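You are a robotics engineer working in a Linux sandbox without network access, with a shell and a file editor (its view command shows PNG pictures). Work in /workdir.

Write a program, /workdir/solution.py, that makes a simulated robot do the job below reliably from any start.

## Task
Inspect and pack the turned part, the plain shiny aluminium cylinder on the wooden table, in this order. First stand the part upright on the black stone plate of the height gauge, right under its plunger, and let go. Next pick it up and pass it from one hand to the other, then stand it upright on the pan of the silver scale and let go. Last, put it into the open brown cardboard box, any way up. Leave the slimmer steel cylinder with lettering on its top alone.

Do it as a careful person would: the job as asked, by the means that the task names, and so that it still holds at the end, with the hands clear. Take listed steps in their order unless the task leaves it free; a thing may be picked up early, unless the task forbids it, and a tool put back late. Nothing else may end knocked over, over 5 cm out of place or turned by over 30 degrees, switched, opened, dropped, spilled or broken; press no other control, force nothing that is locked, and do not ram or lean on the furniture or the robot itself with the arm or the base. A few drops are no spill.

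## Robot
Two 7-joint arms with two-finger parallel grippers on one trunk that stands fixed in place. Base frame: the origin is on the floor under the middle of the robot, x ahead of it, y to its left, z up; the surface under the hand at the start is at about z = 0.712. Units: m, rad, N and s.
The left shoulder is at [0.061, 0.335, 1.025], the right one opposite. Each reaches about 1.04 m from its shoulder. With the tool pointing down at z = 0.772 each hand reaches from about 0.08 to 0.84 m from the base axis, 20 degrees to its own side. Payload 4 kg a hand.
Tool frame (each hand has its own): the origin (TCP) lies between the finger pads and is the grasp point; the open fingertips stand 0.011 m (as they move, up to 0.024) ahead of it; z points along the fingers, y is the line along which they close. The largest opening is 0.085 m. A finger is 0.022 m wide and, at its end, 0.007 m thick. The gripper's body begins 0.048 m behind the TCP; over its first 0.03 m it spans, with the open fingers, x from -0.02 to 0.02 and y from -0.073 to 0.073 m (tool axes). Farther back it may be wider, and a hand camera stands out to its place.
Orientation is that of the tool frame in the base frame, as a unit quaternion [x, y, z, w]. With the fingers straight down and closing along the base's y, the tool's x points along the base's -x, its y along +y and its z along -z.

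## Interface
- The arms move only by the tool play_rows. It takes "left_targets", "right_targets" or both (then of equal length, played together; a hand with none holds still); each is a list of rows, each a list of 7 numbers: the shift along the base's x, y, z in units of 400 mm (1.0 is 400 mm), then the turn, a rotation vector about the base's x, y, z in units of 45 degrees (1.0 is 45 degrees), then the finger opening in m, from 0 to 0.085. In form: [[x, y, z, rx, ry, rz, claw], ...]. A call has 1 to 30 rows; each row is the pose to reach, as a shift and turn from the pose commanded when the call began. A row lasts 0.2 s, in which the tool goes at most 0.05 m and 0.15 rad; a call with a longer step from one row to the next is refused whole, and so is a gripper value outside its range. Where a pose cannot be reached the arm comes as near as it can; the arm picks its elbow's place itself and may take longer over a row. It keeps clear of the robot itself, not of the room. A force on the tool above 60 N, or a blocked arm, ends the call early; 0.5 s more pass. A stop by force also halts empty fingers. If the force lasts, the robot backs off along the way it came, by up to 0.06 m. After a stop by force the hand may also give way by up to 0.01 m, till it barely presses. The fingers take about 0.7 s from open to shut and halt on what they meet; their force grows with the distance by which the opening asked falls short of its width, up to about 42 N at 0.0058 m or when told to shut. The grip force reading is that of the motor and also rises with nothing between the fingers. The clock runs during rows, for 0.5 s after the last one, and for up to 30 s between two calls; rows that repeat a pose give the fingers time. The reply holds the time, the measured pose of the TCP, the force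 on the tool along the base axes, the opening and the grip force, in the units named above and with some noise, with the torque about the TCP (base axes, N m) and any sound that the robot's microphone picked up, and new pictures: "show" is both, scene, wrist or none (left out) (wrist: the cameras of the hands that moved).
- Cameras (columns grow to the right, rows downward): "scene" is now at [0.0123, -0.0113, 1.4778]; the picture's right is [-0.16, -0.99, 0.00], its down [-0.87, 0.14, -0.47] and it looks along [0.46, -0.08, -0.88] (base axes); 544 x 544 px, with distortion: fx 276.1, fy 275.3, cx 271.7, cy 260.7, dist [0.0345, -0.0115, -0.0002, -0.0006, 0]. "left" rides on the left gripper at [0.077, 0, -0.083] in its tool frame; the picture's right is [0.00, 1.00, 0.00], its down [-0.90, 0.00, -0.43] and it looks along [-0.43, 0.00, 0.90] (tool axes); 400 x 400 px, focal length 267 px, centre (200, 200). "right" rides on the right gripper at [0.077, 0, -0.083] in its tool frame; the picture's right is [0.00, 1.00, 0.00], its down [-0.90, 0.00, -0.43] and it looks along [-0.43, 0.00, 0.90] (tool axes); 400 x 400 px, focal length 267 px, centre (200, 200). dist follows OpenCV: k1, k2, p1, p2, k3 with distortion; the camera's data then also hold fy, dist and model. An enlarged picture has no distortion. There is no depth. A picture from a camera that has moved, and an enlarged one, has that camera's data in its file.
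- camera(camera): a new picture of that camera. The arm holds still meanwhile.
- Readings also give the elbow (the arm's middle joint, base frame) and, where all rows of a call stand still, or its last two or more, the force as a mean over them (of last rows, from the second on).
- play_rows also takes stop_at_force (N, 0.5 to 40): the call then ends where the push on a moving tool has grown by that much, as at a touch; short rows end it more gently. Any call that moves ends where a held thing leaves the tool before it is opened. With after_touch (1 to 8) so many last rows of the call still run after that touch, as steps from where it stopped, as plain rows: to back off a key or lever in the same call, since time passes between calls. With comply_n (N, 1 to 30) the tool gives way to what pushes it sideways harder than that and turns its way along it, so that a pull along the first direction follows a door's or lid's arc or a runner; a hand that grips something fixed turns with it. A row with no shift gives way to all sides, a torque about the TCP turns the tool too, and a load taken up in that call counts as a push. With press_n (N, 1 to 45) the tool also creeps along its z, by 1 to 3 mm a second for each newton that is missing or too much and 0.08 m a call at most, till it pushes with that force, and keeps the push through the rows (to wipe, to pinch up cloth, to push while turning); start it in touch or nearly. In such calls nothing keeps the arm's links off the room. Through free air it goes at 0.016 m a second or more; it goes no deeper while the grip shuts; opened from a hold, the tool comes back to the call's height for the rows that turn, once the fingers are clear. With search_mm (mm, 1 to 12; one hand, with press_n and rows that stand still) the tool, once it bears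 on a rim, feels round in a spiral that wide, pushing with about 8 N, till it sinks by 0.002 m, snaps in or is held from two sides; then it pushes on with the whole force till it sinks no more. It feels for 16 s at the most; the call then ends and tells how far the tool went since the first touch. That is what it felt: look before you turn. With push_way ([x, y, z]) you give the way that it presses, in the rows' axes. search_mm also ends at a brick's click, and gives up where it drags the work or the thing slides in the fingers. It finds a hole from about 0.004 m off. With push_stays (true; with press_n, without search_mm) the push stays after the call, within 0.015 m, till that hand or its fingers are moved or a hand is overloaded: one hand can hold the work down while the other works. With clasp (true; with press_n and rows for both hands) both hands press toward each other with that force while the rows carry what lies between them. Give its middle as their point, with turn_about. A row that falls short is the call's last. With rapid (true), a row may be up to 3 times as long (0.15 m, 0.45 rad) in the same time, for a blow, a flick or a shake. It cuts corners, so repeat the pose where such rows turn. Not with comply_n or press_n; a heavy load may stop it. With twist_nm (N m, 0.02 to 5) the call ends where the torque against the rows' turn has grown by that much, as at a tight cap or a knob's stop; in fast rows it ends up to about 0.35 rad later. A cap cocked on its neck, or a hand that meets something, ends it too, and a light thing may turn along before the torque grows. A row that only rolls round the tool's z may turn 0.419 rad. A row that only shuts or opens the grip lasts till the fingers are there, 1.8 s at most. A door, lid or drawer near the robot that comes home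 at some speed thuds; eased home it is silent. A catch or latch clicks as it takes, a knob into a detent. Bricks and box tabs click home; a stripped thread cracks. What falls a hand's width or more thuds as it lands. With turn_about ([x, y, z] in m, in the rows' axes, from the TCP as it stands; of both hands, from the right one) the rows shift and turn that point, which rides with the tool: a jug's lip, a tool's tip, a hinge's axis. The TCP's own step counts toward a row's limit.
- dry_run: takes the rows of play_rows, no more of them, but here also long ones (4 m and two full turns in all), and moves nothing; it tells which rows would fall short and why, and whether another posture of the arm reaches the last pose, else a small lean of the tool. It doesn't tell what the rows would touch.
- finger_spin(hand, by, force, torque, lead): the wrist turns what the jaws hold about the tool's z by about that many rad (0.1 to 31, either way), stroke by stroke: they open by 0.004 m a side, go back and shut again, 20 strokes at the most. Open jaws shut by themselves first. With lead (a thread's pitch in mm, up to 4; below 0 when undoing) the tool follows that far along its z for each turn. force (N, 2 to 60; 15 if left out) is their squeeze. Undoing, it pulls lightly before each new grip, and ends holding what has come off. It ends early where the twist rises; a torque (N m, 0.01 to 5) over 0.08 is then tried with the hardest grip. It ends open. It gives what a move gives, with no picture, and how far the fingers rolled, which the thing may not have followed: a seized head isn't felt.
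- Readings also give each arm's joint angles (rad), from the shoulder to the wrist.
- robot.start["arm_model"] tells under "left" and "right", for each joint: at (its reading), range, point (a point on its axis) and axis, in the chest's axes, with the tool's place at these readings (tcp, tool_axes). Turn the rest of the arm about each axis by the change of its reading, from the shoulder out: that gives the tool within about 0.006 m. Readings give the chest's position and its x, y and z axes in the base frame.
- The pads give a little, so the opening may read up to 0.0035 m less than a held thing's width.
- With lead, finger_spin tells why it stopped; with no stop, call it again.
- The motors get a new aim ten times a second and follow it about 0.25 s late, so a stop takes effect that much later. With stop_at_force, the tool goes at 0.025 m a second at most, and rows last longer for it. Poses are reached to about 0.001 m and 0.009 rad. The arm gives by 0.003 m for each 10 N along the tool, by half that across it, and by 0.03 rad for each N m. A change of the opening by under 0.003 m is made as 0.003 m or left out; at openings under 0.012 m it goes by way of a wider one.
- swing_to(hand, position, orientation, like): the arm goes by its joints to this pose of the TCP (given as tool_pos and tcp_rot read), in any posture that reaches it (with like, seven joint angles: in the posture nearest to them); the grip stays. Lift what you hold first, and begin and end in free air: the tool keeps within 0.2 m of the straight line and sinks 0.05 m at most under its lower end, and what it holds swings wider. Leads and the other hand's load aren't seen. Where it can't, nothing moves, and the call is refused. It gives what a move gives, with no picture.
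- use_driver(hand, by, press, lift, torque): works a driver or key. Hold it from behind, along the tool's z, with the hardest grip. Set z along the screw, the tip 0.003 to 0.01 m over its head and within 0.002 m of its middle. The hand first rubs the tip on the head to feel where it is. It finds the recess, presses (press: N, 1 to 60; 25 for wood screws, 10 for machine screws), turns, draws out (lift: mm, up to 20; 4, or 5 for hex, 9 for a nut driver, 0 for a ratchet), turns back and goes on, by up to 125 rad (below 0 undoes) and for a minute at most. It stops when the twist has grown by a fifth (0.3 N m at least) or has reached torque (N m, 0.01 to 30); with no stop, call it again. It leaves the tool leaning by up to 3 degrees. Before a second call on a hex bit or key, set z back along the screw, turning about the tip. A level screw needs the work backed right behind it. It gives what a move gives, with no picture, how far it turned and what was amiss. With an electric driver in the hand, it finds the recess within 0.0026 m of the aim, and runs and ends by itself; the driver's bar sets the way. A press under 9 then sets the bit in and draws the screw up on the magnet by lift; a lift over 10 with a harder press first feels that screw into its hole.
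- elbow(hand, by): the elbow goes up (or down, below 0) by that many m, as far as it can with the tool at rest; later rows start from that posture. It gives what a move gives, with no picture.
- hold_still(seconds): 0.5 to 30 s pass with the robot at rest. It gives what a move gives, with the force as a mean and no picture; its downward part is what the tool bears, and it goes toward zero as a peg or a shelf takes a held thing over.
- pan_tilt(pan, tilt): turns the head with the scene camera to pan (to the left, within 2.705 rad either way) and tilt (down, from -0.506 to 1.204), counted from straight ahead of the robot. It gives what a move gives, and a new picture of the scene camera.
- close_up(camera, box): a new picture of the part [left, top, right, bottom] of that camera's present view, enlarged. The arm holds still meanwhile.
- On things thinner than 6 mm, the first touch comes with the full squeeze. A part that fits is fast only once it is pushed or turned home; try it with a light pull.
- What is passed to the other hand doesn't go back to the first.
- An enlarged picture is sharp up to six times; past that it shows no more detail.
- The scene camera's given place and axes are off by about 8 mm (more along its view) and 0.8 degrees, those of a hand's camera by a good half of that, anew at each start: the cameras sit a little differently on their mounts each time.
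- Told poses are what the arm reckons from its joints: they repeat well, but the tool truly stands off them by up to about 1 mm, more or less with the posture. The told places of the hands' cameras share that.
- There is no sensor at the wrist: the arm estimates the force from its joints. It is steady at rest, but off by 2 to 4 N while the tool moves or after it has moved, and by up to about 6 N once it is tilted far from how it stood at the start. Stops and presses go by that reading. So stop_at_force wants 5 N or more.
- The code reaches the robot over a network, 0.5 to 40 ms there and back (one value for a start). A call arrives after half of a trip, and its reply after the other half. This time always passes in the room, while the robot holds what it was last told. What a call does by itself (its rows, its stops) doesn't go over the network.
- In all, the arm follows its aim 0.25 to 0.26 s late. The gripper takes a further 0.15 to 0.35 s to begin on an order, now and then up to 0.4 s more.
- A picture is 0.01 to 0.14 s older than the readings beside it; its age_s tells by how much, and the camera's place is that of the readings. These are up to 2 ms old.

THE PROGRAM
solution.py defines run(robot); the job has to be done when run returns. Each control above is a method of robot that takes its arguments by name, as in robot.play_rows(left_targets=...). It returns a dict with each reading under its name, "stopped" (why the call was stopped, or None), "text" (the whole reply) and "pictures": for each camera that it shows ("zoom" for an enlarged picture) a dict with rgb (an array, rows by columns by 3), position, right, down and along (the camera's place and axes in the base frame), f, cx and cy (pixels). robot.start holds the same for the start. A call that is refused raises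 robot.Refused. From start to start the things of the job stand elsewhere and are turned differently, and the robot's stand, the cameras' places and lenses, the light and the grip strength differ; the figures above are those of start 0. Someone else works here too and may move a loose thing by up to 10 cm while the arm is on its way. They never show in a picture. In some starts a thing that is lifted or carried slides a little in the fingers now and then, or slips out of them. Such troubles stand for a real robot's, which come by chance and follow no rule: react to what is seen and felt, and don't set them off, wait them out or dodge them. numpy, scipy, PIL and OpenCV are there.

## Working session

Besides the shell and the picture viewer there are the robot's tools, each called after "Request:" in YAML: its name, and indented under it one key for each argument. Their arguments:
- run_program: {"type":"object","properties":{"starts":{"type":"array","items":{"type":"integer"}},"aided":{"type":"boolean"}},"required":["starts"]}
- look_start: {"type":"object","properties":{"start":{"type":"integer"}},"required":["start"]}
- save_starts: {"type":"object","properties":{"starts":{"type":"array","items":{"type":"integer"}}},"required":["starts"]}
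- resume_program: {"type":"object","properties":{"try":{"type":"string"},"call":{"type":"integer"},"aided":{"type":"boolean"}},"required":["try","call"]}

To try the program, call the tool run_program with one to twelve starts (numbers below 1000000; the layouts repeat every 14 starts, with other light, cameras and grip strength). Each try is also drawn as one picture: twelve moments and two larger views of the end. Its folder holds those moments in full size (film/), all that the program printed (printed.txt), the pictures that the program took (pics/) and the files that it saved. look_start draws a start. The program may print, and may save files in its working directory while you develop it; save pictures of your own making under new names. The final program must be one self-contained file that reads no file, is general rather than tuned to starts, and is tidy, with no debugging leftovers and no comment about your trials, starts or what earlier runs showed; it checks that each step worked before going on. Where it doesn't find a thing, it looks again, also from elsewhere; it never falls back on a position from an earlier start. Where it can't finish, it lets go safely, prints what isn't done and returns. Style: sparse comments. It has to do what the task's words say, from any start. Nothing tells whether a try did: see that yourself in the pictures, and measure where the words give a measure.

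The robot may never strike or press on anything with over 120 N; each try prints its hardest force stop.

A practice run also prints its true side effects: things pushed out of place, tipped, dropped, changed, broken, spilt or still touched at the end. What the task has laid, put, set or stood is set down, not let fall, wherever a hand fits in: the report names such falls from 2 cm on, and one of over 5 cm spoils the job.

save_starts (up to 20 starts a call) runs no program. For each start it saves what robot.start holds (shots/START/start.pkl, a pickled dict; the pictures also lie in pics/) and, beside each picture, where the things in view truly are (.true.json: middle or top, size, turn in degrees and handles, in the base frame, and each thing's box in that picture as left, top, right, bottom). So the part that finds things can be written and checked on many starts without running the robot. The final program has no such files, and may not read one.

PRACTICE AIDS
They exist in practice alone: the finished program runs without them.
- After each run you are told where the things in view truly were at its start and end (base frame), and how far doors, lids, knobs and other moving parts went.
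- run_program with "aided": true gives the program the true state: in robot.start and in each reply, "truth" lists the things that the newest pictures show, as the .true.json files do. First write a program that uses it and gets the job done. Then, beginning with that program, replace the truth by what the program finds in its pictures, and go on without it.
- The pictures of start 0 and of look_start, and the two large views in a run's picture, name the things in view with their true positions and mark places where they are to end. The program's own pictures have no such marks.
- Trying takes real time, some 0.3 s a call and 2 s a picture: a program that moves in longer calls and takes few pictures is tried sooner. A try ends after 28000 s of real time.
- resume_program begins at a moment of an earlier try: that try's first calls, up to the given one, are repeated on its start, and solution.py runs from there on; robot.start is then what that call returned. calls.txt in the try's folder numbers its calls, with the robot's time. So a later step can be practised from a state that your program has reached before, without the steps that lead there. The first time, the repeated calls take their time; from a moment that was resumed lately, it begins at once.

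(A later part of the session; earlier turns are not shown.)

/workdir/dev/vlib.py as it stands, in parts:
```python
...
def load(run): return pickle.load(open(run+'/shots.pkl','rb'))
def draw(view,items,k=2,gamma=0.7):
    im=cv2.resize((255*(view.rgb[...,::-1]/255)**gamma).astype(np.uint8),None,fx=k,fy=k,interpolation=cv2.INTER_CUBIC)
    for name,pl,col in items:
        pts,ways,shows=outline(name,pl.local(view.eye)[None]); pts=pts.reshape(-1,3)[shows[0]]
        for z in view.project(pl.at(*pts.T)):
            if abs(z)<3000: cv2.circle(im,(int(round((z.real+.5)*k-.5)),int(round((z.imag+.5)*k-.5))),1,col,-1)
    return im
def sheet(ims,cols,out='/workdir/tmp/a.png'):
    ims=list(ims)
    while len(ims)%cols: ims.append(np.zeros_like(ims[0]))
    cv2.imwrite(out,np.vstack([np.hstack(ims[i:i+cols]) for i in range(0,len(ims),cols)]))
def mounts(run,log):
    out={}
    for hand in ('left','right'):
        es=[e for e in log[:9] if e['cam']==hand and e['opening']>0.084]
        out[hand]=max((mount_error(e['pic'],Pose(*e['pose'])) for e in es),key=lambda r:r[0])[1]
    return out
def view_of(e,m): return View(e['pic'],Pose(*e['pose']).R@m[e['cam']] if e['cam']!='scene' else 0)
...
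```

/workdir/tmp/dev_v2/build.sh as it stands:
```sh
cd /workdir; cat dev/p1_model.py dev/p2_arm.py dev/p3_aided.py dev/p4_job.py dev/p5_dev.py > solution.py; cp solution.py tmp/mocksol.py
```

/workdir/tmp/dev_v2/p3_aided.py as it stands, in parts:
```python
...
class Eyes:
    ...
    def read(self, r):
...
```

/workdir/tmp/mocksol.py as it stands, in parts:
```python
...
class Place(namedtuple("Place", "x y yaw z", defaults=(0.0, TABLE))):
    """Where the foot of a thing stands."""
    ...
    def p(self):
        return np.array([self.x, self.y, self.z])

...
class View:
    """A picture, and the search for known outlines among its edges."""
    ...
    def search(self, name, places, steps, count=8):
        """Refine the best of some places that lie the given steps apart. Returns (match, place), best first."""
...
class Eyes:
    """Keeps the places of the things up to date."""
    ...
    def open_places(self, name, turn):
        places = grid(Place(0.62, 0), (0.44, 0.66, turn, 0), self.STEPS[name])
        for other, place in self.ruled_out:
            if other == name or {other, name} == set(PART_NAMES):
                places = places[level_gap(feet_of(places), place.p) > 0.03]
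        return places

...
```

```bash
cd /workdir/runs/020_start64; grep -v -E "overview|measure (box|scale|gauge|master)|inspect (left|right)" log.txt | awk '/meeting/{n++} n>=1' | cut -c1-190 | head -90
```

```text
meeting [0.72  0.03  0.762] [-90.  52.  30.] [-0.0147  1.0843 -0.5054  0.7659 -0.2193  1.2075 -1.7116]
pic 43 measure_hold left true part [0.771  0.218  0.4712 0.771 ] (0,)
hold left 0.59 [ 0.0004 -0.0006 -0.0002] at [0.7715 0.2193 0.7708] t 216.5
pic 44 measure_hold left true part [0.761  0.179  0.2793 0.77  ] (0,)
hold left 0.58 [0.0006 0.0009 0.    ] at [0.7622 0.1794 0.7692] t 217.7
pic 45 measure_hold left true part [ 0.735  0.086 -0.192  0.772] (0,)
hold left 0.54 [0.0008 0.0004 0.0002] at [0.7361 0.0865 0.7714] t 220.1
pic 46 measure_hold left true part [ 0.718   0.031  -0.4887  0.758 ] (0,)
hold left 0.64 [ 0.0002  0.0004 -0.    ] at [0.7204 0.0307 0.7573] t 221.4
pic 47 measure_hold left true part [ 0.717   0.029  -0.4887  0.763 ] (0,)
hold left 0.58 [-0.0001  0.0005  0.0002] at [0.7192 0.029  0.7626] t 222.2
pic 48 measure_hold left true part [ 0.717   0.029  -0.4887  0.763 ] (0,)
hold left 0.54 [ 0.     -0.0001 -0.0002] at [0.7191 0.0295 0.7628] t 222.2
pic 49 measure_hold/weigh right true part [ 0.72    0.03   -0.4887  0.764 ] (0,)
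hold right 0.42 [-0.0025  0.0015  0.0008] at [0.7212 0.029  0.7634] t 234.7
pic 50 measure_hold right true part [ 0.719   0.03   -0.4887  0.727 ] (0,)
hold right 0.49 [0.     0.001  0.0004] at [0.718  0.0307 0.7268] t 235.8
pic 51 measure_hold right true part [ 0.711  -0.039  -0.6458  0.728 ] (0,)
hold right 0.46 [ 0.      0.0003 -0.0004] at [ 0.7098 -0.0372  0.7283] t 237.3
pic 52 measure_hold right true part [ 0.701  -0.109  -0.8203  0.728 ] (0,)
hold right 0.44 [-0.0002 -0.0005  0.0004] at [ 0.7009 -0.1062  0.7278] t 238.7
pic 53 measure_hold right true part [ 0.719  -0.161  -0.9948  0.712 ] (0,)
hold right 0.47 [-0.001  -0.0008 -0.0199] at [ 0.719  -0.1581  0.7317] t 241.2
TROUBLE the part has slid in the right hand 232.9 241.2
pic 54 measure_hold right true part [ 0.718  -0.161  -0.9948  0.712 ] (0,)
hold right 0.47 [ 0.  0. -0.] at [ 0.7179 -0.1588  0.7118] t 242.5
survey part [(np.float64(0.49), array([ 0.6905, -0.161 ,  0.    ,  0.712 ])), (0.55, array([ 0.7179, -0.1588,  0.    ,  0.712 ]))]
measure part 0.69 [ 0.7194 -0.1628  0.      0.712 ]
top grip right [50.     14.6613] True 0.02 [-0.2451  0.7319 -0.7099  2.0127 -1.0508 -0.4444  1.2598]
pic 64 take right true part [ 0.718  -0.161  -0.9948  0.712 ] (0,)
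measure part 0.69 [ 0.7189 -0.1618  0.      0.712 ]
pic 65 take right true part [ 0.718  -0.161  -0.9948  0.712 ] (0,)
measure part 0.63 [ 0.7184 -0.1616  0.      0.712 ]
pic 66 take right true part [ 0.718  -0.161  -0.9948  0.712 ] (0,)
measure part 0.71 [ 0.7184 -0.1603  0.      0.712 ]
grip 0.0644 37.7
pic 67 measure_hold right true part [ 0.719  -0.162  -1.0123  0.728 ] (0,)
hold right 0.63 [ 0.0002 -0.0018 -0.0004] at [ 0.7186 -0.1602  0.728 ] t 341.0
pic 68 measure_hold right true part [ 0.704  -0.23   -1.0647  0.728 ] (0,)
hold right 0.65 [-0.0002  0.0005  0.0004] at [ 0.7039 -0.23    0.7278] t 342.3
pic 69 measure_hold right true part [ 0.69   -0.301  -1.1345  0.727 ] (0,)
hold right 0.66 [ 0.0005 -0.0008 -0.0004] at [ 0.6898 -0.2995  0.7274] t 343.6
pic 70 measure_hold right true part [ 0.676  -0.369  -1.1868  0.728 ] (0,)
hold right 0.64 [-0.0005  0.0005  0.    ] at [ 0.676  -0.3685  0.7276] t 344.8
pic 71 measure_hold right true part [ 0.662  -0.44   -1.2566  0.729 ] (0,)
hold right 0.63 [-0.0002 -0.0002  0.    ] at [ 0.6624 -0.4395  0.7286] t 346.1
pic 72 measure_hold right true part [ 0.729  -0.467  -1.3265  0.728 ] (0,)
hold right 0.59 [-0.0002  0.      0.    ] at [ 0.7289 -0.4663  0.7281] t 347.4
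pic 73 measure_hold right true part [ 0.792  -0.497  -1.3788  0.752 ] (0,)
hold right 0.62 [0.0005 0.0002 0.    ] at [ 0.7913 -0.4964  0.7519] t 349.4
pic 74 measure_hold right true part [ 0.881  -0.531  -1.4661  0.753 ] (0,)
hold right 0.7 [-0.0002 -0.0002 -0.    ] at [ 0.8813 -0.5303  0.7532] t 351.6
TROUBLE the right arm fell short 326.3 352.8
STOPPED stopped in row 3 (right hand): the arm was blocked; the commanded pose is now the measured one 0.0644
pic 75 measure_hold right true part [ 0.912 -0.549 -1.501  0.712] (0,)
hold right 0.58 [0.0018 0.0002 0.0004] at [ 0.9103 -0.5483  0.7121] t 354.4
survey part [(np.float64(0.31), array([0.849 , 0.3995, 0.    , 0.712 ])), (0.55, array([ 0.9149, -0.5477,  0.    ,  0.73  ]))]
measure part 0.74 [ 0.9139 -0.5512  0.      0.712 ]
top grip right [ 50.     -14.1854] True 0.02 [-0.522   0.9997 -0.5528  1.2424  1.0763  0.4287 -0.7622]
pic 84 take right true part [ 0.915 -0.549 -1.501  0.712] (0,)
measure part 0.68 [ 0.9139 -0.5497  0.      0.712 ]
pic 85 take right true part [ 0.915 -0.549 -1.501  0.712] (0,)
measure part 0.62 [ 0.9139 -0.549   0.      0.712 ]
pic 86 take right true part [ 0.915 -0.549 -1.501  0.712] (0,)
measure part 0.62 [ 0.9144 -0.5487  0.      0.712 ]
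grip 0.0644 37.8
TROUBLE the right arm fell short 431.4 443.4
pic 87 measure_hold right true part [ 0.911 -0.548 -1.501  0.712] (0,)
hold right 0.69 [ 0.0007 -0.0002 -0.0004] at [ 0.9106 -0.5468  0.7126] t 444.5
survey part [(np.float64(0.32), array([0.849, 0.4  , 0.   , 0.712])), (0.55, array([ 0.9164, -0.5495,  0.    ,  0.712 ]))]
measure part 0.76 [ 0.9149 -0.5515  0.      0.712 ]
top grip right [ 50.     -14.1904] True 0.02 [-0.5209  1.0014 -0.5521  1.2378  1.0713  0.4299 -0.7567]
pic 96 take right true part [ 0.915 -0.55  -1.501  0.712] (0,)
measure part 0.67 [ 0.9144 -0.5505  0.      0.712 ]
pic 97 take right true part [ 0.915 -0.55  -1.501  0.712] (0,)
measure part 0.59 [ 0.9141 -0.5495  0.      0.712 ]
pic 98 take right true part [ 0.915 -0.55  -1.501  0.712] (0,)
measure part 0.64 [ 0.9151 -0.549   0.      0.712 ]
grip 0.0644 37.6
TROUBLE the right arm fell short 515.5 527.9
pic 99 measure_hold right true part [ 0.912 -0.548 -1.501  0.712] (1,)
hold right 0.65 [ 0.0008 -0.0002 -0.0004] at [ 0.9109 -0.5475  0.7131] t 529.0
survey part [(np.float64(0.31), array([0.849, 0.4  , 0.   , 0.712])), (0.55, array([ 0.9168, -0.5495,  0.    ,  0.712 ]))]
measure part 0.75 [ 0.9153 -0.5515  0.      0.712 ]
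top grip right [ 50.     -14.1793] True 0.02 [-0.5202  1.0022 -0.5518  1.2357  1.069   0.4304 -0.7541]
pic 108 take right true part [ 0.916 -0.55  -1.501  0.712] (0,)
measure part 0.68 [ 0.9153 -0.5505  0.      0.712 ]
pic 109 take right true part [ 0.916 -0.55  -1.501  0.712] (0,)
measure part 0.62 [ 0.9153 -0.55    0.      0.712 ]
pic 110 take right true part [ 0.916 -0.55  -1.501  0.712] (0,)
```

View /workdir/runs/020_start64/film.png

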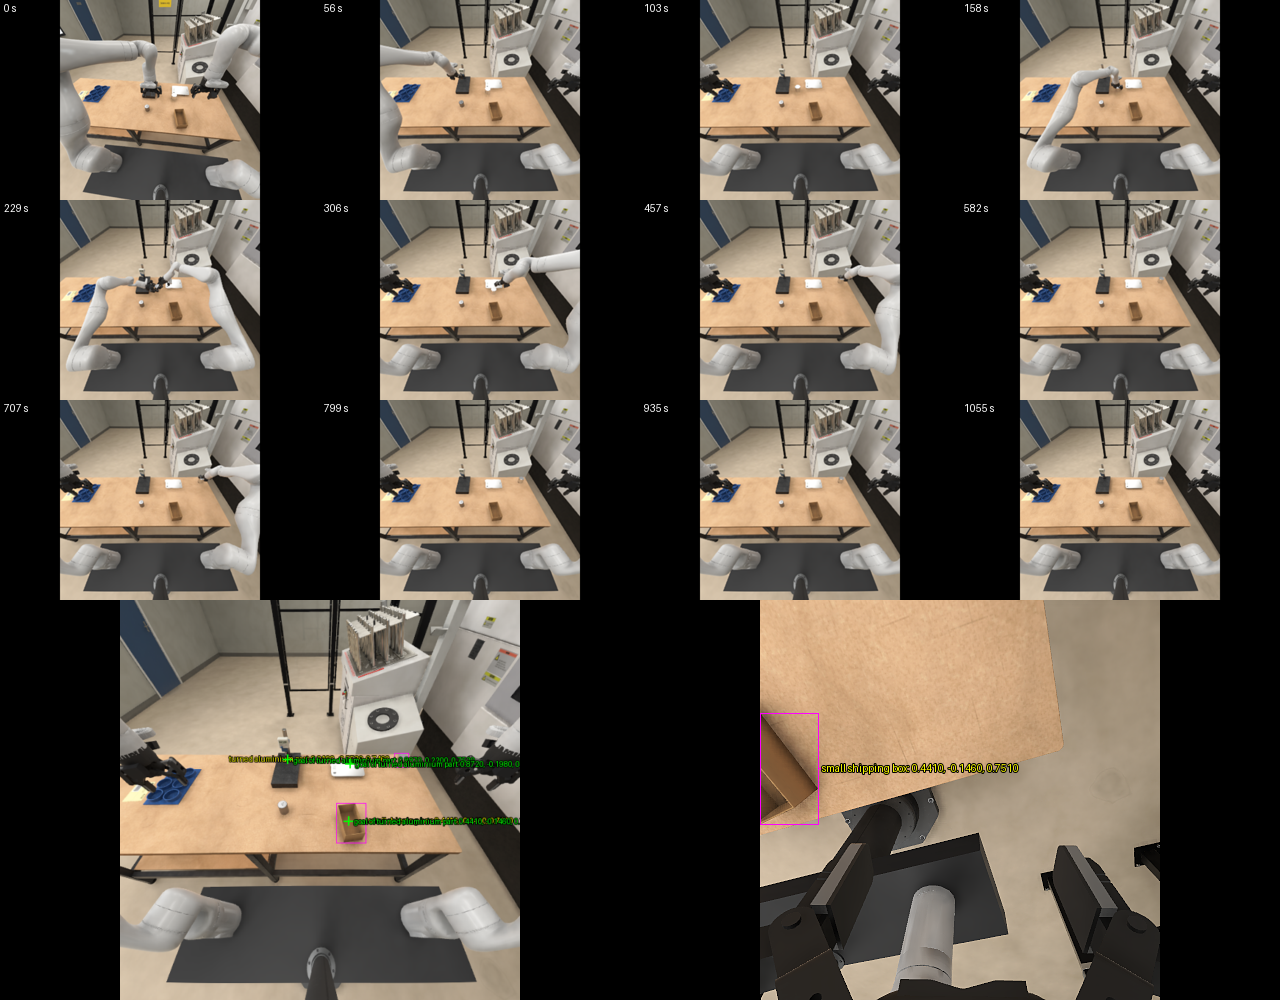

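```bash
cd /workdir; grep -B1 -E "measure (scale)" runs/020_start64/log.txt | grep -v "^--" | cut -c1-120 | paste - - | awk '{print $2, $(NF-7), $(NF-6),$(NF-5),$(NF-4),$(NF-3),$(NF-2),$(NF-1),$NF}'; cat > dev/g8.py <<'E'
exec(open('/workdir/dev/vlib.py').read())
ims=[]; run='/workdir/runs/020_start64'; log=load(run); m=mounts(run,log); eyes=Eyes(None)
for k in (0,1,2,55,56,57):
    e=log[k]; v=View(e['pic']); f=v.search('scale',eyes.open_places('scale',1.6),eyes.STEPS['scale'])
    print(k,[(round(float(s),2),np.round(p[:3],2).tolist()) for s,p in f[:5]],np.round(e['true']['scale'],3))
    if k in(1,2,56,57): ims.append(cv2.resize(draw(v,[('scale',f[0][1],(0,0,255))],k=1),(600,600)))
for k in (4,59):
    e=log[k]; v=view_of(e,m); ims.append(cv2.resize(draw(v,[('scale',Place(*log[k+1]['things']['scale']),(0,0,255))],k=2),(600,600)))
sheet([ims[i] for i in (0,1,4,2,3,5)],3)
E
python3 dev/g8.py
```

```text
4 scale 0.4 [ 0.8719 -0.2131 0.0163 0.712 ]
21 scale 0.67 [ 0.8725 -0.1831 0. 0.712 ]
59 scale 0.4 [ 0.9331 -0.5363 0. 0.712 ]
60 scale 0.43 [ 0.9244 -0.5319 -0.0081 0.712 ]
80 scale 0.68 [ 0.8725 -0.1831 0. 0.712 ]
92 scale 0.66 [ 0.8725 -0.1819 0. 0.712 ]
104 scale 0.71 [ 0.8725 -0.1831 0. 0.712 ]
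116 scale 0.69 [ 0.8725 -0.1825 0. 0.712 ]
128 scale 0.71 [ 0.8725 -0.1831 0. 0.712 ]
140 scale 0.7 [ 0.8725 -0.1825 0. 0.712 ]
152 scale 0.67 [ 0.8719 -0.1831 0. 0.712 ]
164 scale 0.71 [ 0.8725 -0.1825 0. 0.712 ]
0 [(0.48, [0.77, 0.21, 1.57]), (0.48, [0.77, 0.21, -1.58]), (0.46, [0.8, 0.21, -1.58]), (0.46, [0.8, 0.21, 1.57]), (0.42, [0.87, 0.21, -1.58])] [ 0.872 -0.18   0.     0.712]
1 [(0.48, [0.84, -0.18, 0.02]), (0.48, [0.77, 0.21, -1.58]), (0.48, [0.77, 0.21, 1.57]), (0.47, [0.8, 0.21, 1.57]), (0.47, [0.8, 0.21, -1.58])] [ 0.872 -0.18   0.     0.712]
2 [(0.46, [0.83, -0.18, 0.0]), (0.46, [0.83, -0.18, 0.0]), (0.45, [0.88, -0.52, 0.0]), (0.37, [0.39, -0.55, -1.56]), (0.37, [0.39, -0.55, 1.58])] [ 0.872 -0.18   0.     0.712]
55 [(0.48, [0.77, 0.21, 1.57]), (0.48, [0.77, 0.21, -1.58]), (0.48, [0.8, 0.21, -1.58]), (0.47, [0.8, 0.21, 1.57]), (0.43, [0.87, 0.21, -1.58])] [ 0.872 -0.18   0.     0.712]
56 [(0.49, [0.77, 0.21, -1.58]), (0.49, [0.77, 0.21, -1.58]), (0.49, [0.77, 0.21, 1.57]), (0.47, [0.84, -0.18, 0.0]), (0.47, [0.8, 0.21, 1.57])] [ 0.872 -0.18   0.     0.712]
57 [(0.47, [0.83, -0.18, 0.0]), (0.47, [0.83, -0.18, 0.0]), (0.45, [0.88, -0.52, 0.0]), (0.39, [1.05, -0.06, 0.02]), (0.35, [0.81, -0.2, -1.57])] [ 0.872 -0.18   0.     0.712]
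```

View /workdir/tmp/a.png

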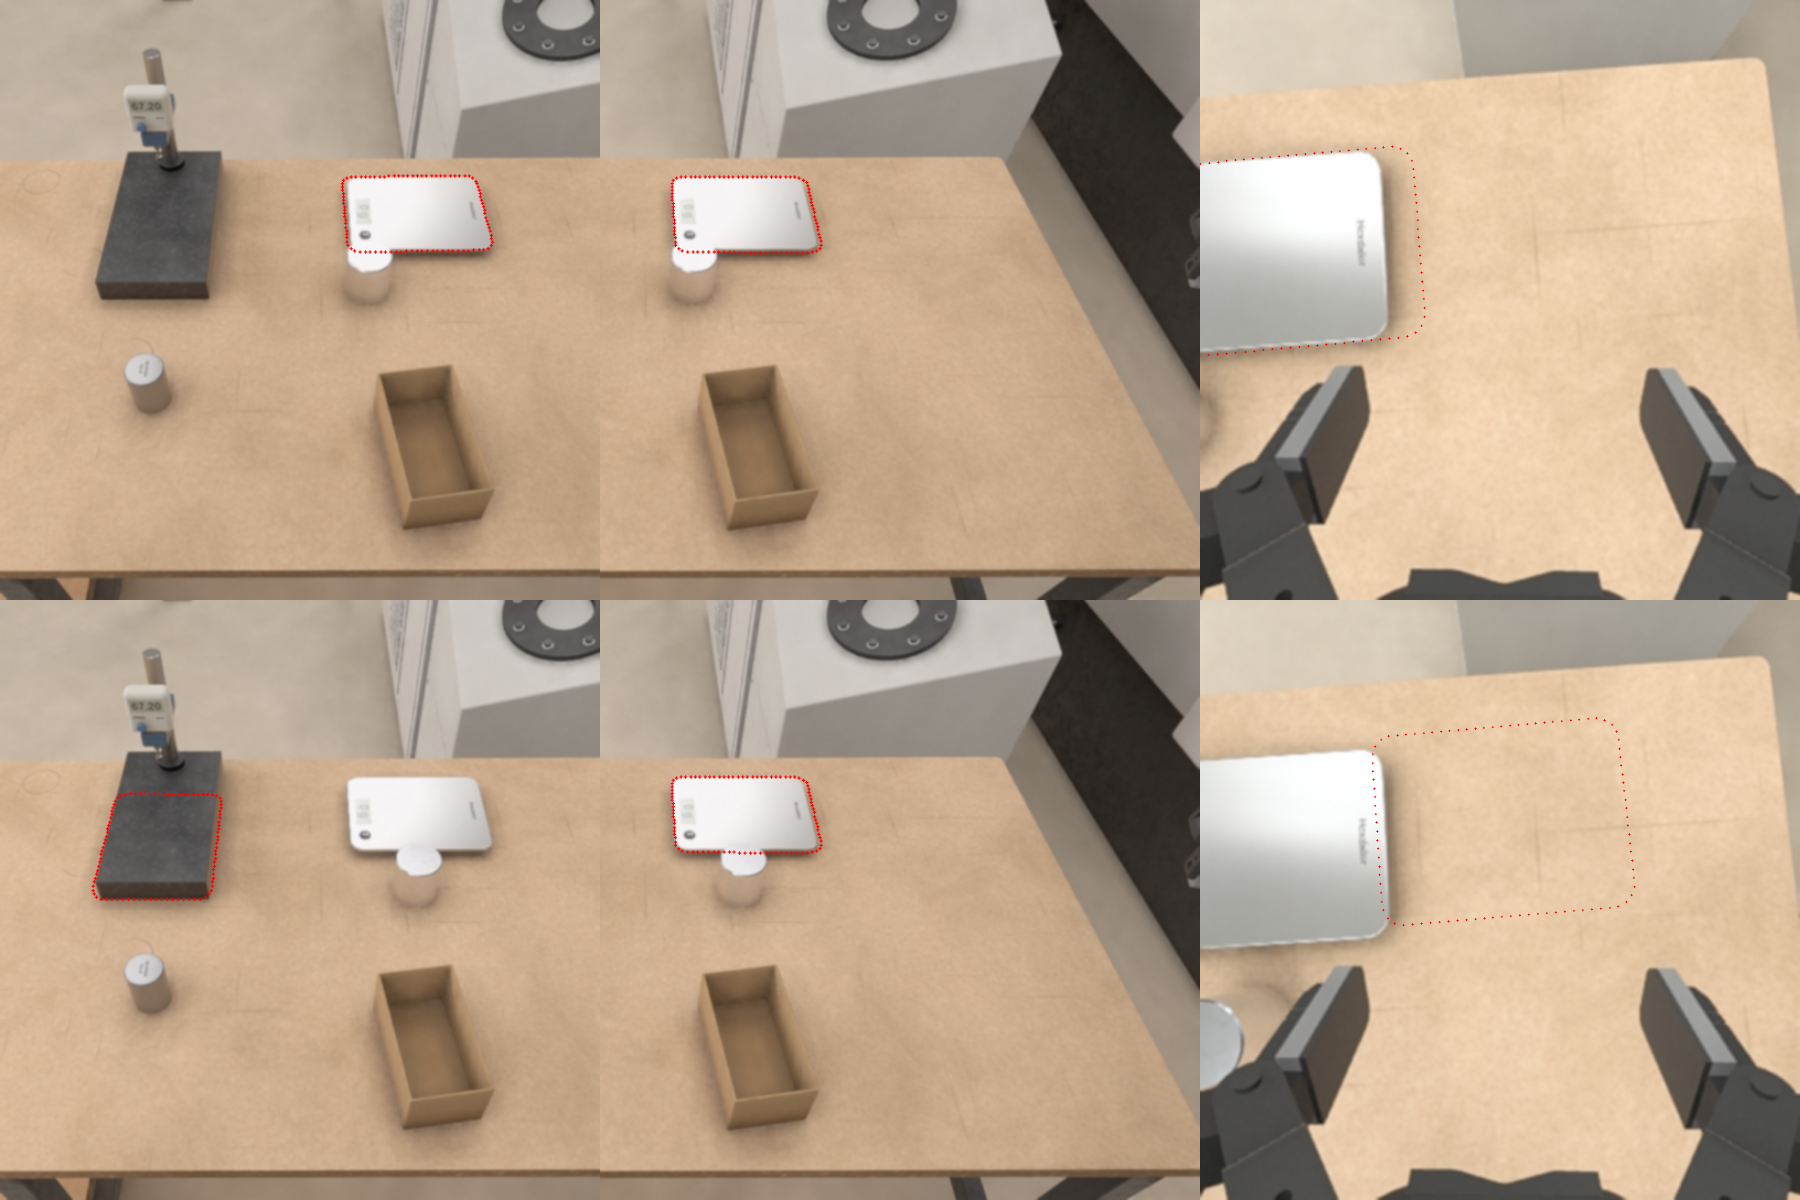

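```bash
cd /workdir; ls; ls dev; wc -l dev/p*.py; cat dev/build.sh
```

```text
dev
pics
runs
shots
solution.py
start0
tmp
base.py
brief.py
build.sh
ex1.py
ex2.py
g1.py
g2.py
g3.py
g4.py
g5.py
g6.py
g7.py
g8.py
kin.py
l1.py
l2.py
l3.py
l4.py
l5.py
l6.py
meas.py
mock.py
mont.py
only_pack.py
p1_model.py
p2_arm.py
p3_aided.py
p3_vision.py
p4_job.py
p5_dev.py
sab1.py
sab2.py
sab3.py
sheet.py
t1.py
t2.py
vlib.py
  278 dev/p1_model.py
  124 dev/p2_arm.py
   52 dev/p3_aided.py
  295 dev/p3_vision.py
  504 dev/p4_job.py
   38 dev/p5_dev.py
 1291 total
cd /workdir; cat dev/p1_model.py dev/p2_arm.py dev/p3_vision.py dev/p4_job.py > tmp/mocksol.py; cat tmp/mocksol.py dev/p5_dev.py $1 > solution.py
```

```bash
cd /workdir; cat dev/p1_model.py dev/p2_arm.py
```

```text
"""Gauge, hand over, weigh and pack the turned aluminium part."""
from collections import deque, namedtuple
from contextlib import suppress
from itertools import islice, product

import cv2
import numpy as np
from scipy.ndimage import gaussian_filter, map_coordinates, maximum_filter1d, minimum_filter1d
from scipy.spatial import ConvexHull
from scipy.spatial.transform import Rotation

# Sizes in m. The gauge's own x runs from its free end to its column; the scale's keys lie at its +y.
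TABLE = 0.712
PART_R, PART_H, CHAMFER = 0.0325, 0.068, 0.0016
MASTER_R = 0.025
PLATE = (0.15, 0.08, 0.04)
SCALE = (0.085, 0.11, 0.018)
BOX = (0.084, 0.047, 0.078)
BOX_FLOOR = 0.004
UNDER_PLUNGER = (0.0375, 0.0)
PLATE_REST = (-0.08, 0.0)
PAN = (0.0, -0.018)
TARE_KEY = (-0.055, 0.086)

PART_NAMES = ("part", "lying")
OPEN = 0.085
TRIES = 10
HANDOVER_HEIGHT = 0.064
TURNING_BACK = 0.008
UP = np.array([0.0, 0.0, 1.0])
RING = np.array([(np.cos(a), np.sin(a), 0) for a in np.arange(12) * np.pi / 6])

# Each solid: x, y, half length, half width, corner radius, foot and top over the thing's foot.
SOLIDS = {
    "part": [(0, 0, PART_R, PART_R, PART_R, 0, PART_H)],
    "lying": [(0, 0, PART_H / 2, PART_R, 0, 0, 2 * PART_R)],
    "master": [(0, 0, MASTER_R, MASTER_R, MASTER_R, 0, PART_H)],
    "scale": [(0, 0, SCALE[0], SCALE[1], 0.02, 0, SCALE[2] + 0.002)],
    "gauge": [(0, 0, PLATE[0], PLATE[1], 0, 0, PLATE[2]),
              (0.038, 0, 0.019, 0.031, 0.005, 0.158, 0.228),
              (0.083, 0, 0.054, 0.02, 0, 0.137, 0.161),
              (0.115, 0, 0.014, 0.014, 0.014, 0, 0.24),
              (0.115, 0, 0.023, 0.023, 0.023, 0, 0.05)],
    "box": [(s * (BOX[0] - 0.002), 0, 0.002, BOX[1], 0, 0, BOX[2]) for s in (-1, 1)]
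           + [(0, s * (BOX[1] - 0.002), BOX[0], 0.002, 0, 0, BOX[2]) for s in (-1, 1)],
}

Pose = namedtuple("Pose", "p R")


class Trouble(Exception):
    """A step did not work."""


class Place(namedtuple("Place", "x y yaw z", defaults=(0.0, TABLE))):
    """Where the foot of a thing stands."""

    @property
    def p(self):
        return np.array([self.x, self.y, self.z])

    def at(self, x, y, z=0.0):
        c, s = np.cos(self.yaw), np.sin(self.yaw)
        return np.stack(np.broadcast_arrays(self.x + c * x - s * y, self.y + s * x + c * y, self.z + z), -1)

    def local(self, points):
        return (points - self.p) @ yawed(self.yaw)


def yawed(angle):
    c, s = np.cos(angle), np.sin(angle)
    return np.array([[c, -s, 0], [s, c, 0], [0, 0, 1]])


def turned(rotvec):
    return Rotation.from_rotvec(rotvec).as_matrix()


def turn_between(a, b):
    return Rotation.from_matrix(b @ a.T).as_rotvec()


def wrapped(angle):
    return (angle + np.pi) % (2 * np.pi) - np.pi


def level_gap(a, b):
    return np.linalg.norm((a - b)[..., :2], axis=-1)


def pointing(heading, pitch, camera_up=True):
    """Tool axes for fingers that point along a heading, pitched down, and close level."""
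    z = np.array([np.cos(pitch), 0, -np.sin(pitch)])
    y = np.array([0.0, -1.0 if camera_up else 1.0, 0.0])
    return yawed(heading) @ np.column_stack([np.cross(y, z), y, z])


class Grip(namedtuple("Grip", "pitch camera_up height back", defaults=(0.0,))):
    """A way to hold the standing part."""

    def pose(self, foot, heading):
        return backed(Pose(foot + self.height * UP, pointing(heading, self.pitch, self.camera_up)), self.back)


SIDE_GRIP = Grip(np.radians(22), True, 0.024, 0.003)


def backed(pose, by):
    return Pose(pose.p - by * pose.R[:, 2], pose.R)


def raised(pose, by):
    return Pose(pose.p + by * UP, pose.R)


def between(poses, step=0.04, turn=0.13):
    """Evenly spaced poses on the straight legs through the given ones."""
    out = [poses[0]]
    for a, b in zip(poses, poses[1:]):
        shift, spin = b.p - a.p, turn_between(a.R, b.R)
        n = int(max(1, np.ceil(np.linalg.norm(shift) / step), np.ceil(np.linalg.norm(spin) / turn)))
        out += [Pose(a.p + shift * i / n, turned(spin * i / n) @ a.R) for i in range(1, n + 1)]
    return out


def hand_balls(opening):
    """Balls (x, y, z, radius in tool axes) that cover a hand."""
    w = opening / 2
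    balls = [(0, 0, z, r) for z, r in ((-0.068, 0.02), (-0.09, 0.022), (-0.135, 0.041), (-0.17, 0.042),
                                       (-0.21, 0.047), (-0.26, 0.047), (-0.31, 0.05))]
    balls += [(0.09, 0, -0.104, 0.02), (0.06, 0, -0.12, 0.012), (0.062, 0, -0.16, 0.02)]
    for s in (-1, 1):
        balls += [(x, s * (w + 0.004), z, 0.005) for x in (-0.006, 0.006) for z in (0.012, 0.0)]
        balls += [(0, s * (w + 0.006), -0.016, 0.011), (0, s * (w + 0.012), -0.035, 0.015),
                  (0, s * 0.035, -0.06, 0.02), (0, s * 0.035, -0.09, 0.02), (0.062, s * 0.03, -0.16, 0.02)]
        balls += [(0, s * 0.059, z, 0.015) for z in (-0.05, -0.07, -0.09)]
        balls += [(-0.044, s * 0.008, z, 0.012) for z in (-0.1, -0.116)]
    return np.array(balls)


def distance(points, things):
    """How far each point is from the nearest of the things."""
    nearest = np.full(points.shape[:-1], 9.0)
    for name, place in things.items():
        q = place.local(points)
        for x, y, a, b, r, foot, top in SOLIDS[name]:
            dx, dy = np.abs(q[..., 0] - x) - a + r, np.abs(q[..., 1] - y) - b + r
            side = np.hypot(np.maximum(dx, 0), np.maximum(dy, 0)) + np.minimum(np.maximum(dx, dy), 0) - r
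            over = np.maximum(foot - q[..., 2], q[..., 2] - top)
            gap = np.hypot(np.maximum(side, 0), np.maximum(over, 0)) + np.minimum(np.maximum(side, over), 0)
            nearest = np.minimum(nearest, gap)
    return nearest


def ground(things, points):
    """The height of what a part would stand on at these points."""
    level = np.full(np.shape(points)[:-1], TABLE)
    for name, size, top in (("gauge", PLATE, PLATE[2]), ("scale", SCALE, SCALE[2]), ("box", BOX, BOX_FLOOR)):
        if name in things:
            inside = (np.abs(things[name].local(points)[..., :2]) < size[:2]).all(-1)
            level = np.where(inside, TABLE + top, level)
    return level[()]


def beyond(things, points):
    """How far points lie outside the stretch between the things, which is sure to be table."""
    corners = [things[name].at(x * size[0], y * size[1])[:2] for x, y in product((-1, 1), repeat=2)
               for name, size in (("gauge", PLATE), ("scale", SCALE), ("box", BOX), ("master", (0.02, 0.02)))]
    sides = ConvexHull(corners).equations
    return np.maximum(0, (points[..., :2] @ sides[:, :2].T + sides[:, 2]).max(-1))


def part_room(feet, things):
    """The room between the things and a part with its foot at each of these points."""
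    body = np.vstack([PART_R * RING + z * UP for z in (0, PART_H / 2, PART_H)] + [0.5 * PART_R * RING, 0 * UP])
    return distance(feet[..., None, :] + body, things).min(-1)


def hand_room(poses, things, opening, lifts=0.0):
    """The room between a hand at each of the poses and the things or the table."""
    balls = hand_balls(opening)
    points = np.array([pose.p + balls[:, :3] @ pose.R.T for pose in poses]) + np.asarray(lifts)[..., None, None] * UP
    return (np.minimum(distance(points, things), points[..., 2] - TABLE) - balls[:, 3]).min(-1)


def clearance(poses, things, opening=OPEN):
    return hand_room(poses, things, opening).min()


class Chain:
    """The joints of one arm."""

    def __init__(self, model, chest):
        self.at, self.limits = np.array(model["at"]), np.array(model["range"])
        self.points = np.array(model["point"]) + chest
        self.axes = np.array([a / np.linalg.norm(a) for a in model["axis"]])
        self.cross = [np.cross(np.eye(3), a) for a in self.axes]
        axes = Rotation.from_matrix(np.array(model["tool_axes"]).T).as_matrix()
        self.tool = Pose(np.array(model["tcp"]) + chest, axes)
        straight, points, axes = self.forward(np.zeros(7))
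        self.shoulder, self.straight = points[1], straight.R
        self.lengths = np.diff([points[1, 2], points[3, 2], points[5, 2], straight.p[2]])
        self.signs = np.sign(axes[:, 1] + axes[:, 2])

    def forward(self, q):
        R, t, points, axes = np.eye(3), np.zeros(3), [], []
        for by, point, axis, k in zip(q - self.at, self.points, self.axes, self.cross):
            points.append(R @ point + t)
            axes.append(R @ axis)
            R = R @ (np.eye(3) + np.sin(by) * k + (1 - np.cos(by)) * k @ k)
            t = points[-1] - R @ point
        return Pose(R @ self.tool.p + t, R @ self.tool.R), np.array(points), np.array(axes)

    def solve(self, q, goal):
        """The posture next to q that reaches the goal, or None."""
        for _ in range(12):
            pose, points, axes = self.forward(q)
            miss = np.r_[goal.p - pose.p, 0.3 * turn_between(pose.R, goal.R)]
            if np.linalg.norm(miss) < 5e-4:
                return q
            J = np.hstack([np.cross(axes, pose.p - points), 0.3 * axes]).T
            step = J.T @ np.linalg.solve(J @ J.T + 1e-4 * np.eye(6), miss)
            q = q + step * min(1, 0.3 / np.abs(step).max())
        return None

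    def reaches(self, pose):
        return 0.29 < np.linalg.norm(backed(pose, self.lengths[2]).p - self.shoulder) < 0.70

    def postures(self, pose):
        """Postures for a pose, with the elbow up or out."""
        upper, fore, hand = self.lengths
        span = backed(pose, hand).p - self.shoulder
        far = np.linalg.norm(span)
        if not abs(upper - fore) < far < upper + fore:
            return
        way = span / far
        side = np.cross(UP, way) / np.hypot(*way[:2])
        lean = np.arccos((upper ** 2 + far ** 2 - fore ** 2) / (2 * upper * far))
        for swivel in np.sign(self.shoulder[1]) * np.array([0.45, 0.8, 0.1]):
            out = np.cos(swivel) * np.cross(way, side) + np.sin(swivel) * side
            u = np.cos(lean) * way + np.sin(lean) * out
            f = (span - upper * u) / fore
            hinge = np.cross(u, f) / np.linalg.norm(np.cross(u, f))
            arm = Rotation.from_matrix(np.column_stack([np.cross(hinge, u), hinge, u])).as_euler("ZYZ")
            forearm = np.column_stack([np.cross(hinge, f), hinge, f])
            wrist = Rotation.from_matrix(forearm.T @ pose.R @ self.straight.T).as_euler("ZYZ")
            for joints in (wrist, wrist * [1, -1, 1] + [np.pi, 0, np.pi]):
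                q = self.solve(wrapped(np.r_[arm, np.arccos(u @ f), joints] * self.signs), pose)
                if q is not None:
                    yield q

    def follow(self, q, poses, margin=0.12):
        """The postures along a path, or None where a joint would come near its stop."""
        track = []
        for pose in between(poses, 0.06, 0.2):
            q = self.solve(q, pose)
            if q is None or np.minimum(q - self.limits[:, 0], self.limits[:, 1] - q).min() < margin:
                return None
            track.append(q)
        return track

    def link_room(self, track, things):
        joints = np.array([self.forward(q)[1] for q in track])
        points = np.concatenate([joints[:, 3] + s * (joints[:, 5] - joints[:, 3]) for s in np.linspace(0, 1, 5)])
        return np.minimum(distance(points, things), points[:, 2] - TABLE).min() - 0.055

    def can_follow(self, q, poses, things):
        track = self.follow(q, poses)
        return bool(track) and self.link_room(track, things) > 0.03

    def posture_for(self, poses, things):
        """A posture at the first pose from which the arm can follow all the others, or None."""
        if not all(self.reaches(pose) for pose in poses):
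            return None
        for q in sorted(self.postures(poses[0]), key=lambda q: abs(q[4]) > 1.9):
            if self.can_follow(q, poses, things):
                return q
        return None


class NoWay(Trouble):
    """An arm finds no free way."""


class Arm:
    """Moves one hand and keeps its newest readings."""

    def __init__(self, robot, hand):
        self.robot, self.hand, self.reading = robot, hand, robot.start
        self.chain = Chain(robot.start["arm_model"][hand], np.array(robot.start["chest position"]))
        self.claw = OPEN
        self.hold = self.first_hold = None  # the middle of the held part's foot, in tool axes
        self.lost_at = None

    @property
    def pose(self):
        turn = Rotation.from_quat(self.reading[self.hand + "_tcp_rot"])
        return Pose(np.array(self.reading[self.hand + "_tool_pos"]), turn.as_matrix())

    @property
    def joints(self):
        return np.array(self.reading[self.hand + "_joint angles"])

    @property
    def opening(self):
        return self.reading[self.hand + "_opening"]

    @property
    def foot(self):
        return self.pose.p + self.pose.R @ self.hold

    def bearing(self, point):
        way = point - self.chain.shoulder
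        return np.arctan2(way[1], way[0])

    def has_part(self):
        return 2 * PART_R - 0.007 < self.opening < 2 * PART_R + 0.005

    def play(self, rows, **options):
        self.reading = self.robot.play_rows(**{self.hand + "_targets": rows}, show="none", **options)
        if self.reading["stopped"] and "as was asked" not in self.reading["stopped"]: DEBUG("STOPPED", self.reading["stopped"], self.opening)
        if self.hold is not None and not self.has_part():
            self.lost_at, self.hold = self.foot, None
            raise Trouble("the part slipped out of the %s hand" % self.hand)
        return self.reading["stopped"]

    def keep(self, foot):
        self.hold = self.first_hold = self.pose.R.T @ (foot - self.pose.p)

    def move(self, *poses, step=0.04, turn=0.13, touch=None):
        """Go straight through the poses. Returns whether a touch ended the move."""
        options = {"stop_at_force": touch} if touch else {}
        path = between([self.pose, *poses], step, turn)
        for first in range(0, len(path) - 1, 30):
            base = path[first]
            rows = [np.r_[(pose.p - base.p) / 0.4, turn_between(base.R, pose.R) / (np.pi / 4), self.claw].tolist()
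                    for pose in path[first + 1:first + 31]]
            stopped = self.play(rows, **options)
            if stopped and touch and "left the tool" not in stopped:
                return True
            if stopped:
                raise Trouble("the %s arm was stopped: %s" % (self.hand, stopped))
        if np.linalg.norm(self.pose.p - poses[-1].p) > 0.012:
            raise Trouble("the %s arm fell short" % self.hand)
        return False

    def set_fingers(self, opening):
        self.claw = opening
        self.play([[0, 0, 0, 0, 0, 0, opening]] * 3)

    def let_go(self, opening=OPEN):
        self.hold = None
        for _ in range(3):
            self.set_fingers(opening)
            if self.opening > opening - 0.004:
                return
        raise Trouble("the %s hand does not open" % self.hand)

    def ways_up(self, pose, posture, things):
        """Straight ways from a pose into free air, each as its cost, last pose and last posture."""
        ways = [(0, pose, posture)]
        tightest = min(0.02, clearance([pose], things) - 0.002)
        for rise, back, tip in product((0.06, 0.12, 0.2, 0.3), (0, 0.1), (0, 0.7)):
            end = Pose(backed(pose, back).p + rise * UP, turned(tip * np.cross(UP, pose.R[:, 2])) @ pose.R)
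            track = clearance(between([pose, end], 0.02), things) > tightest and self.chain.follow(posture, [pose, end], 0)
            if track:
                ways.append((rise + back + 0.2 * tip, end, track[-1]))
        return ways

    def swings(self, start, goal, posture, things):
        """Free swings between the ways up from two poses, each as its first pose, last pose and last posture."""
        pairs = product(self.ways_up(start, self.joints, things), self.ways_up(goal, posture, things))
        pairs = sorted(pairs, key=lambda pair: pair[0][0] + pair[1][0])
        for margin, ((_, out, first), (_, end, last)) in product((0.05, 0.025), pairs):
            track = np.linspace(first, last, 25)
            swing = [self.chain.forward(q)[0] for q in track]
            if clearance(swing, things) > margin and self.chain.link_room(track, things) > margin:
                yield out, end, last

    def travel(self, path, posture, things):
        """Bring the empty hand to the start of a path, over whatever stands between."""
        start, goal = self.pose, path[0]
        tightest = min(0.02, clearance([start, goal], things) - 0.002)
        if (np.linalg.norm(goal.p - start.p) < 0.2 and np.linalg.norm(turn_between(start.R, goal.R)) < 0.7
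                and clearance(between([start, goal], 0.01), things) > tightest
                and self.chain.can_follow(self.joints, [start, *path], things)):
            self.move(goal, step=0.03)
            return
        for out, end, like in islice(self.swings(start, goal, posture, things), 4):
            if out is not start:
                self.move(out)
            try:
                self.reading = self.robot.swing_to(hand=self.hand, position=end.p.tolist(), like=like.tolist(),
                                                   orientation=Rotation.from_matrix(end.R).as_quat().tolist())
            except self.robot.Refused as why:
                DEBUG("refused", why)
                self.move(start)
                continue
            self.move(goal)
            return
        DEBUG("no way", start, self.joints, goal, posture, dict(things))
        raise NoWay("no free way for the %s arm" % self.hand)
```

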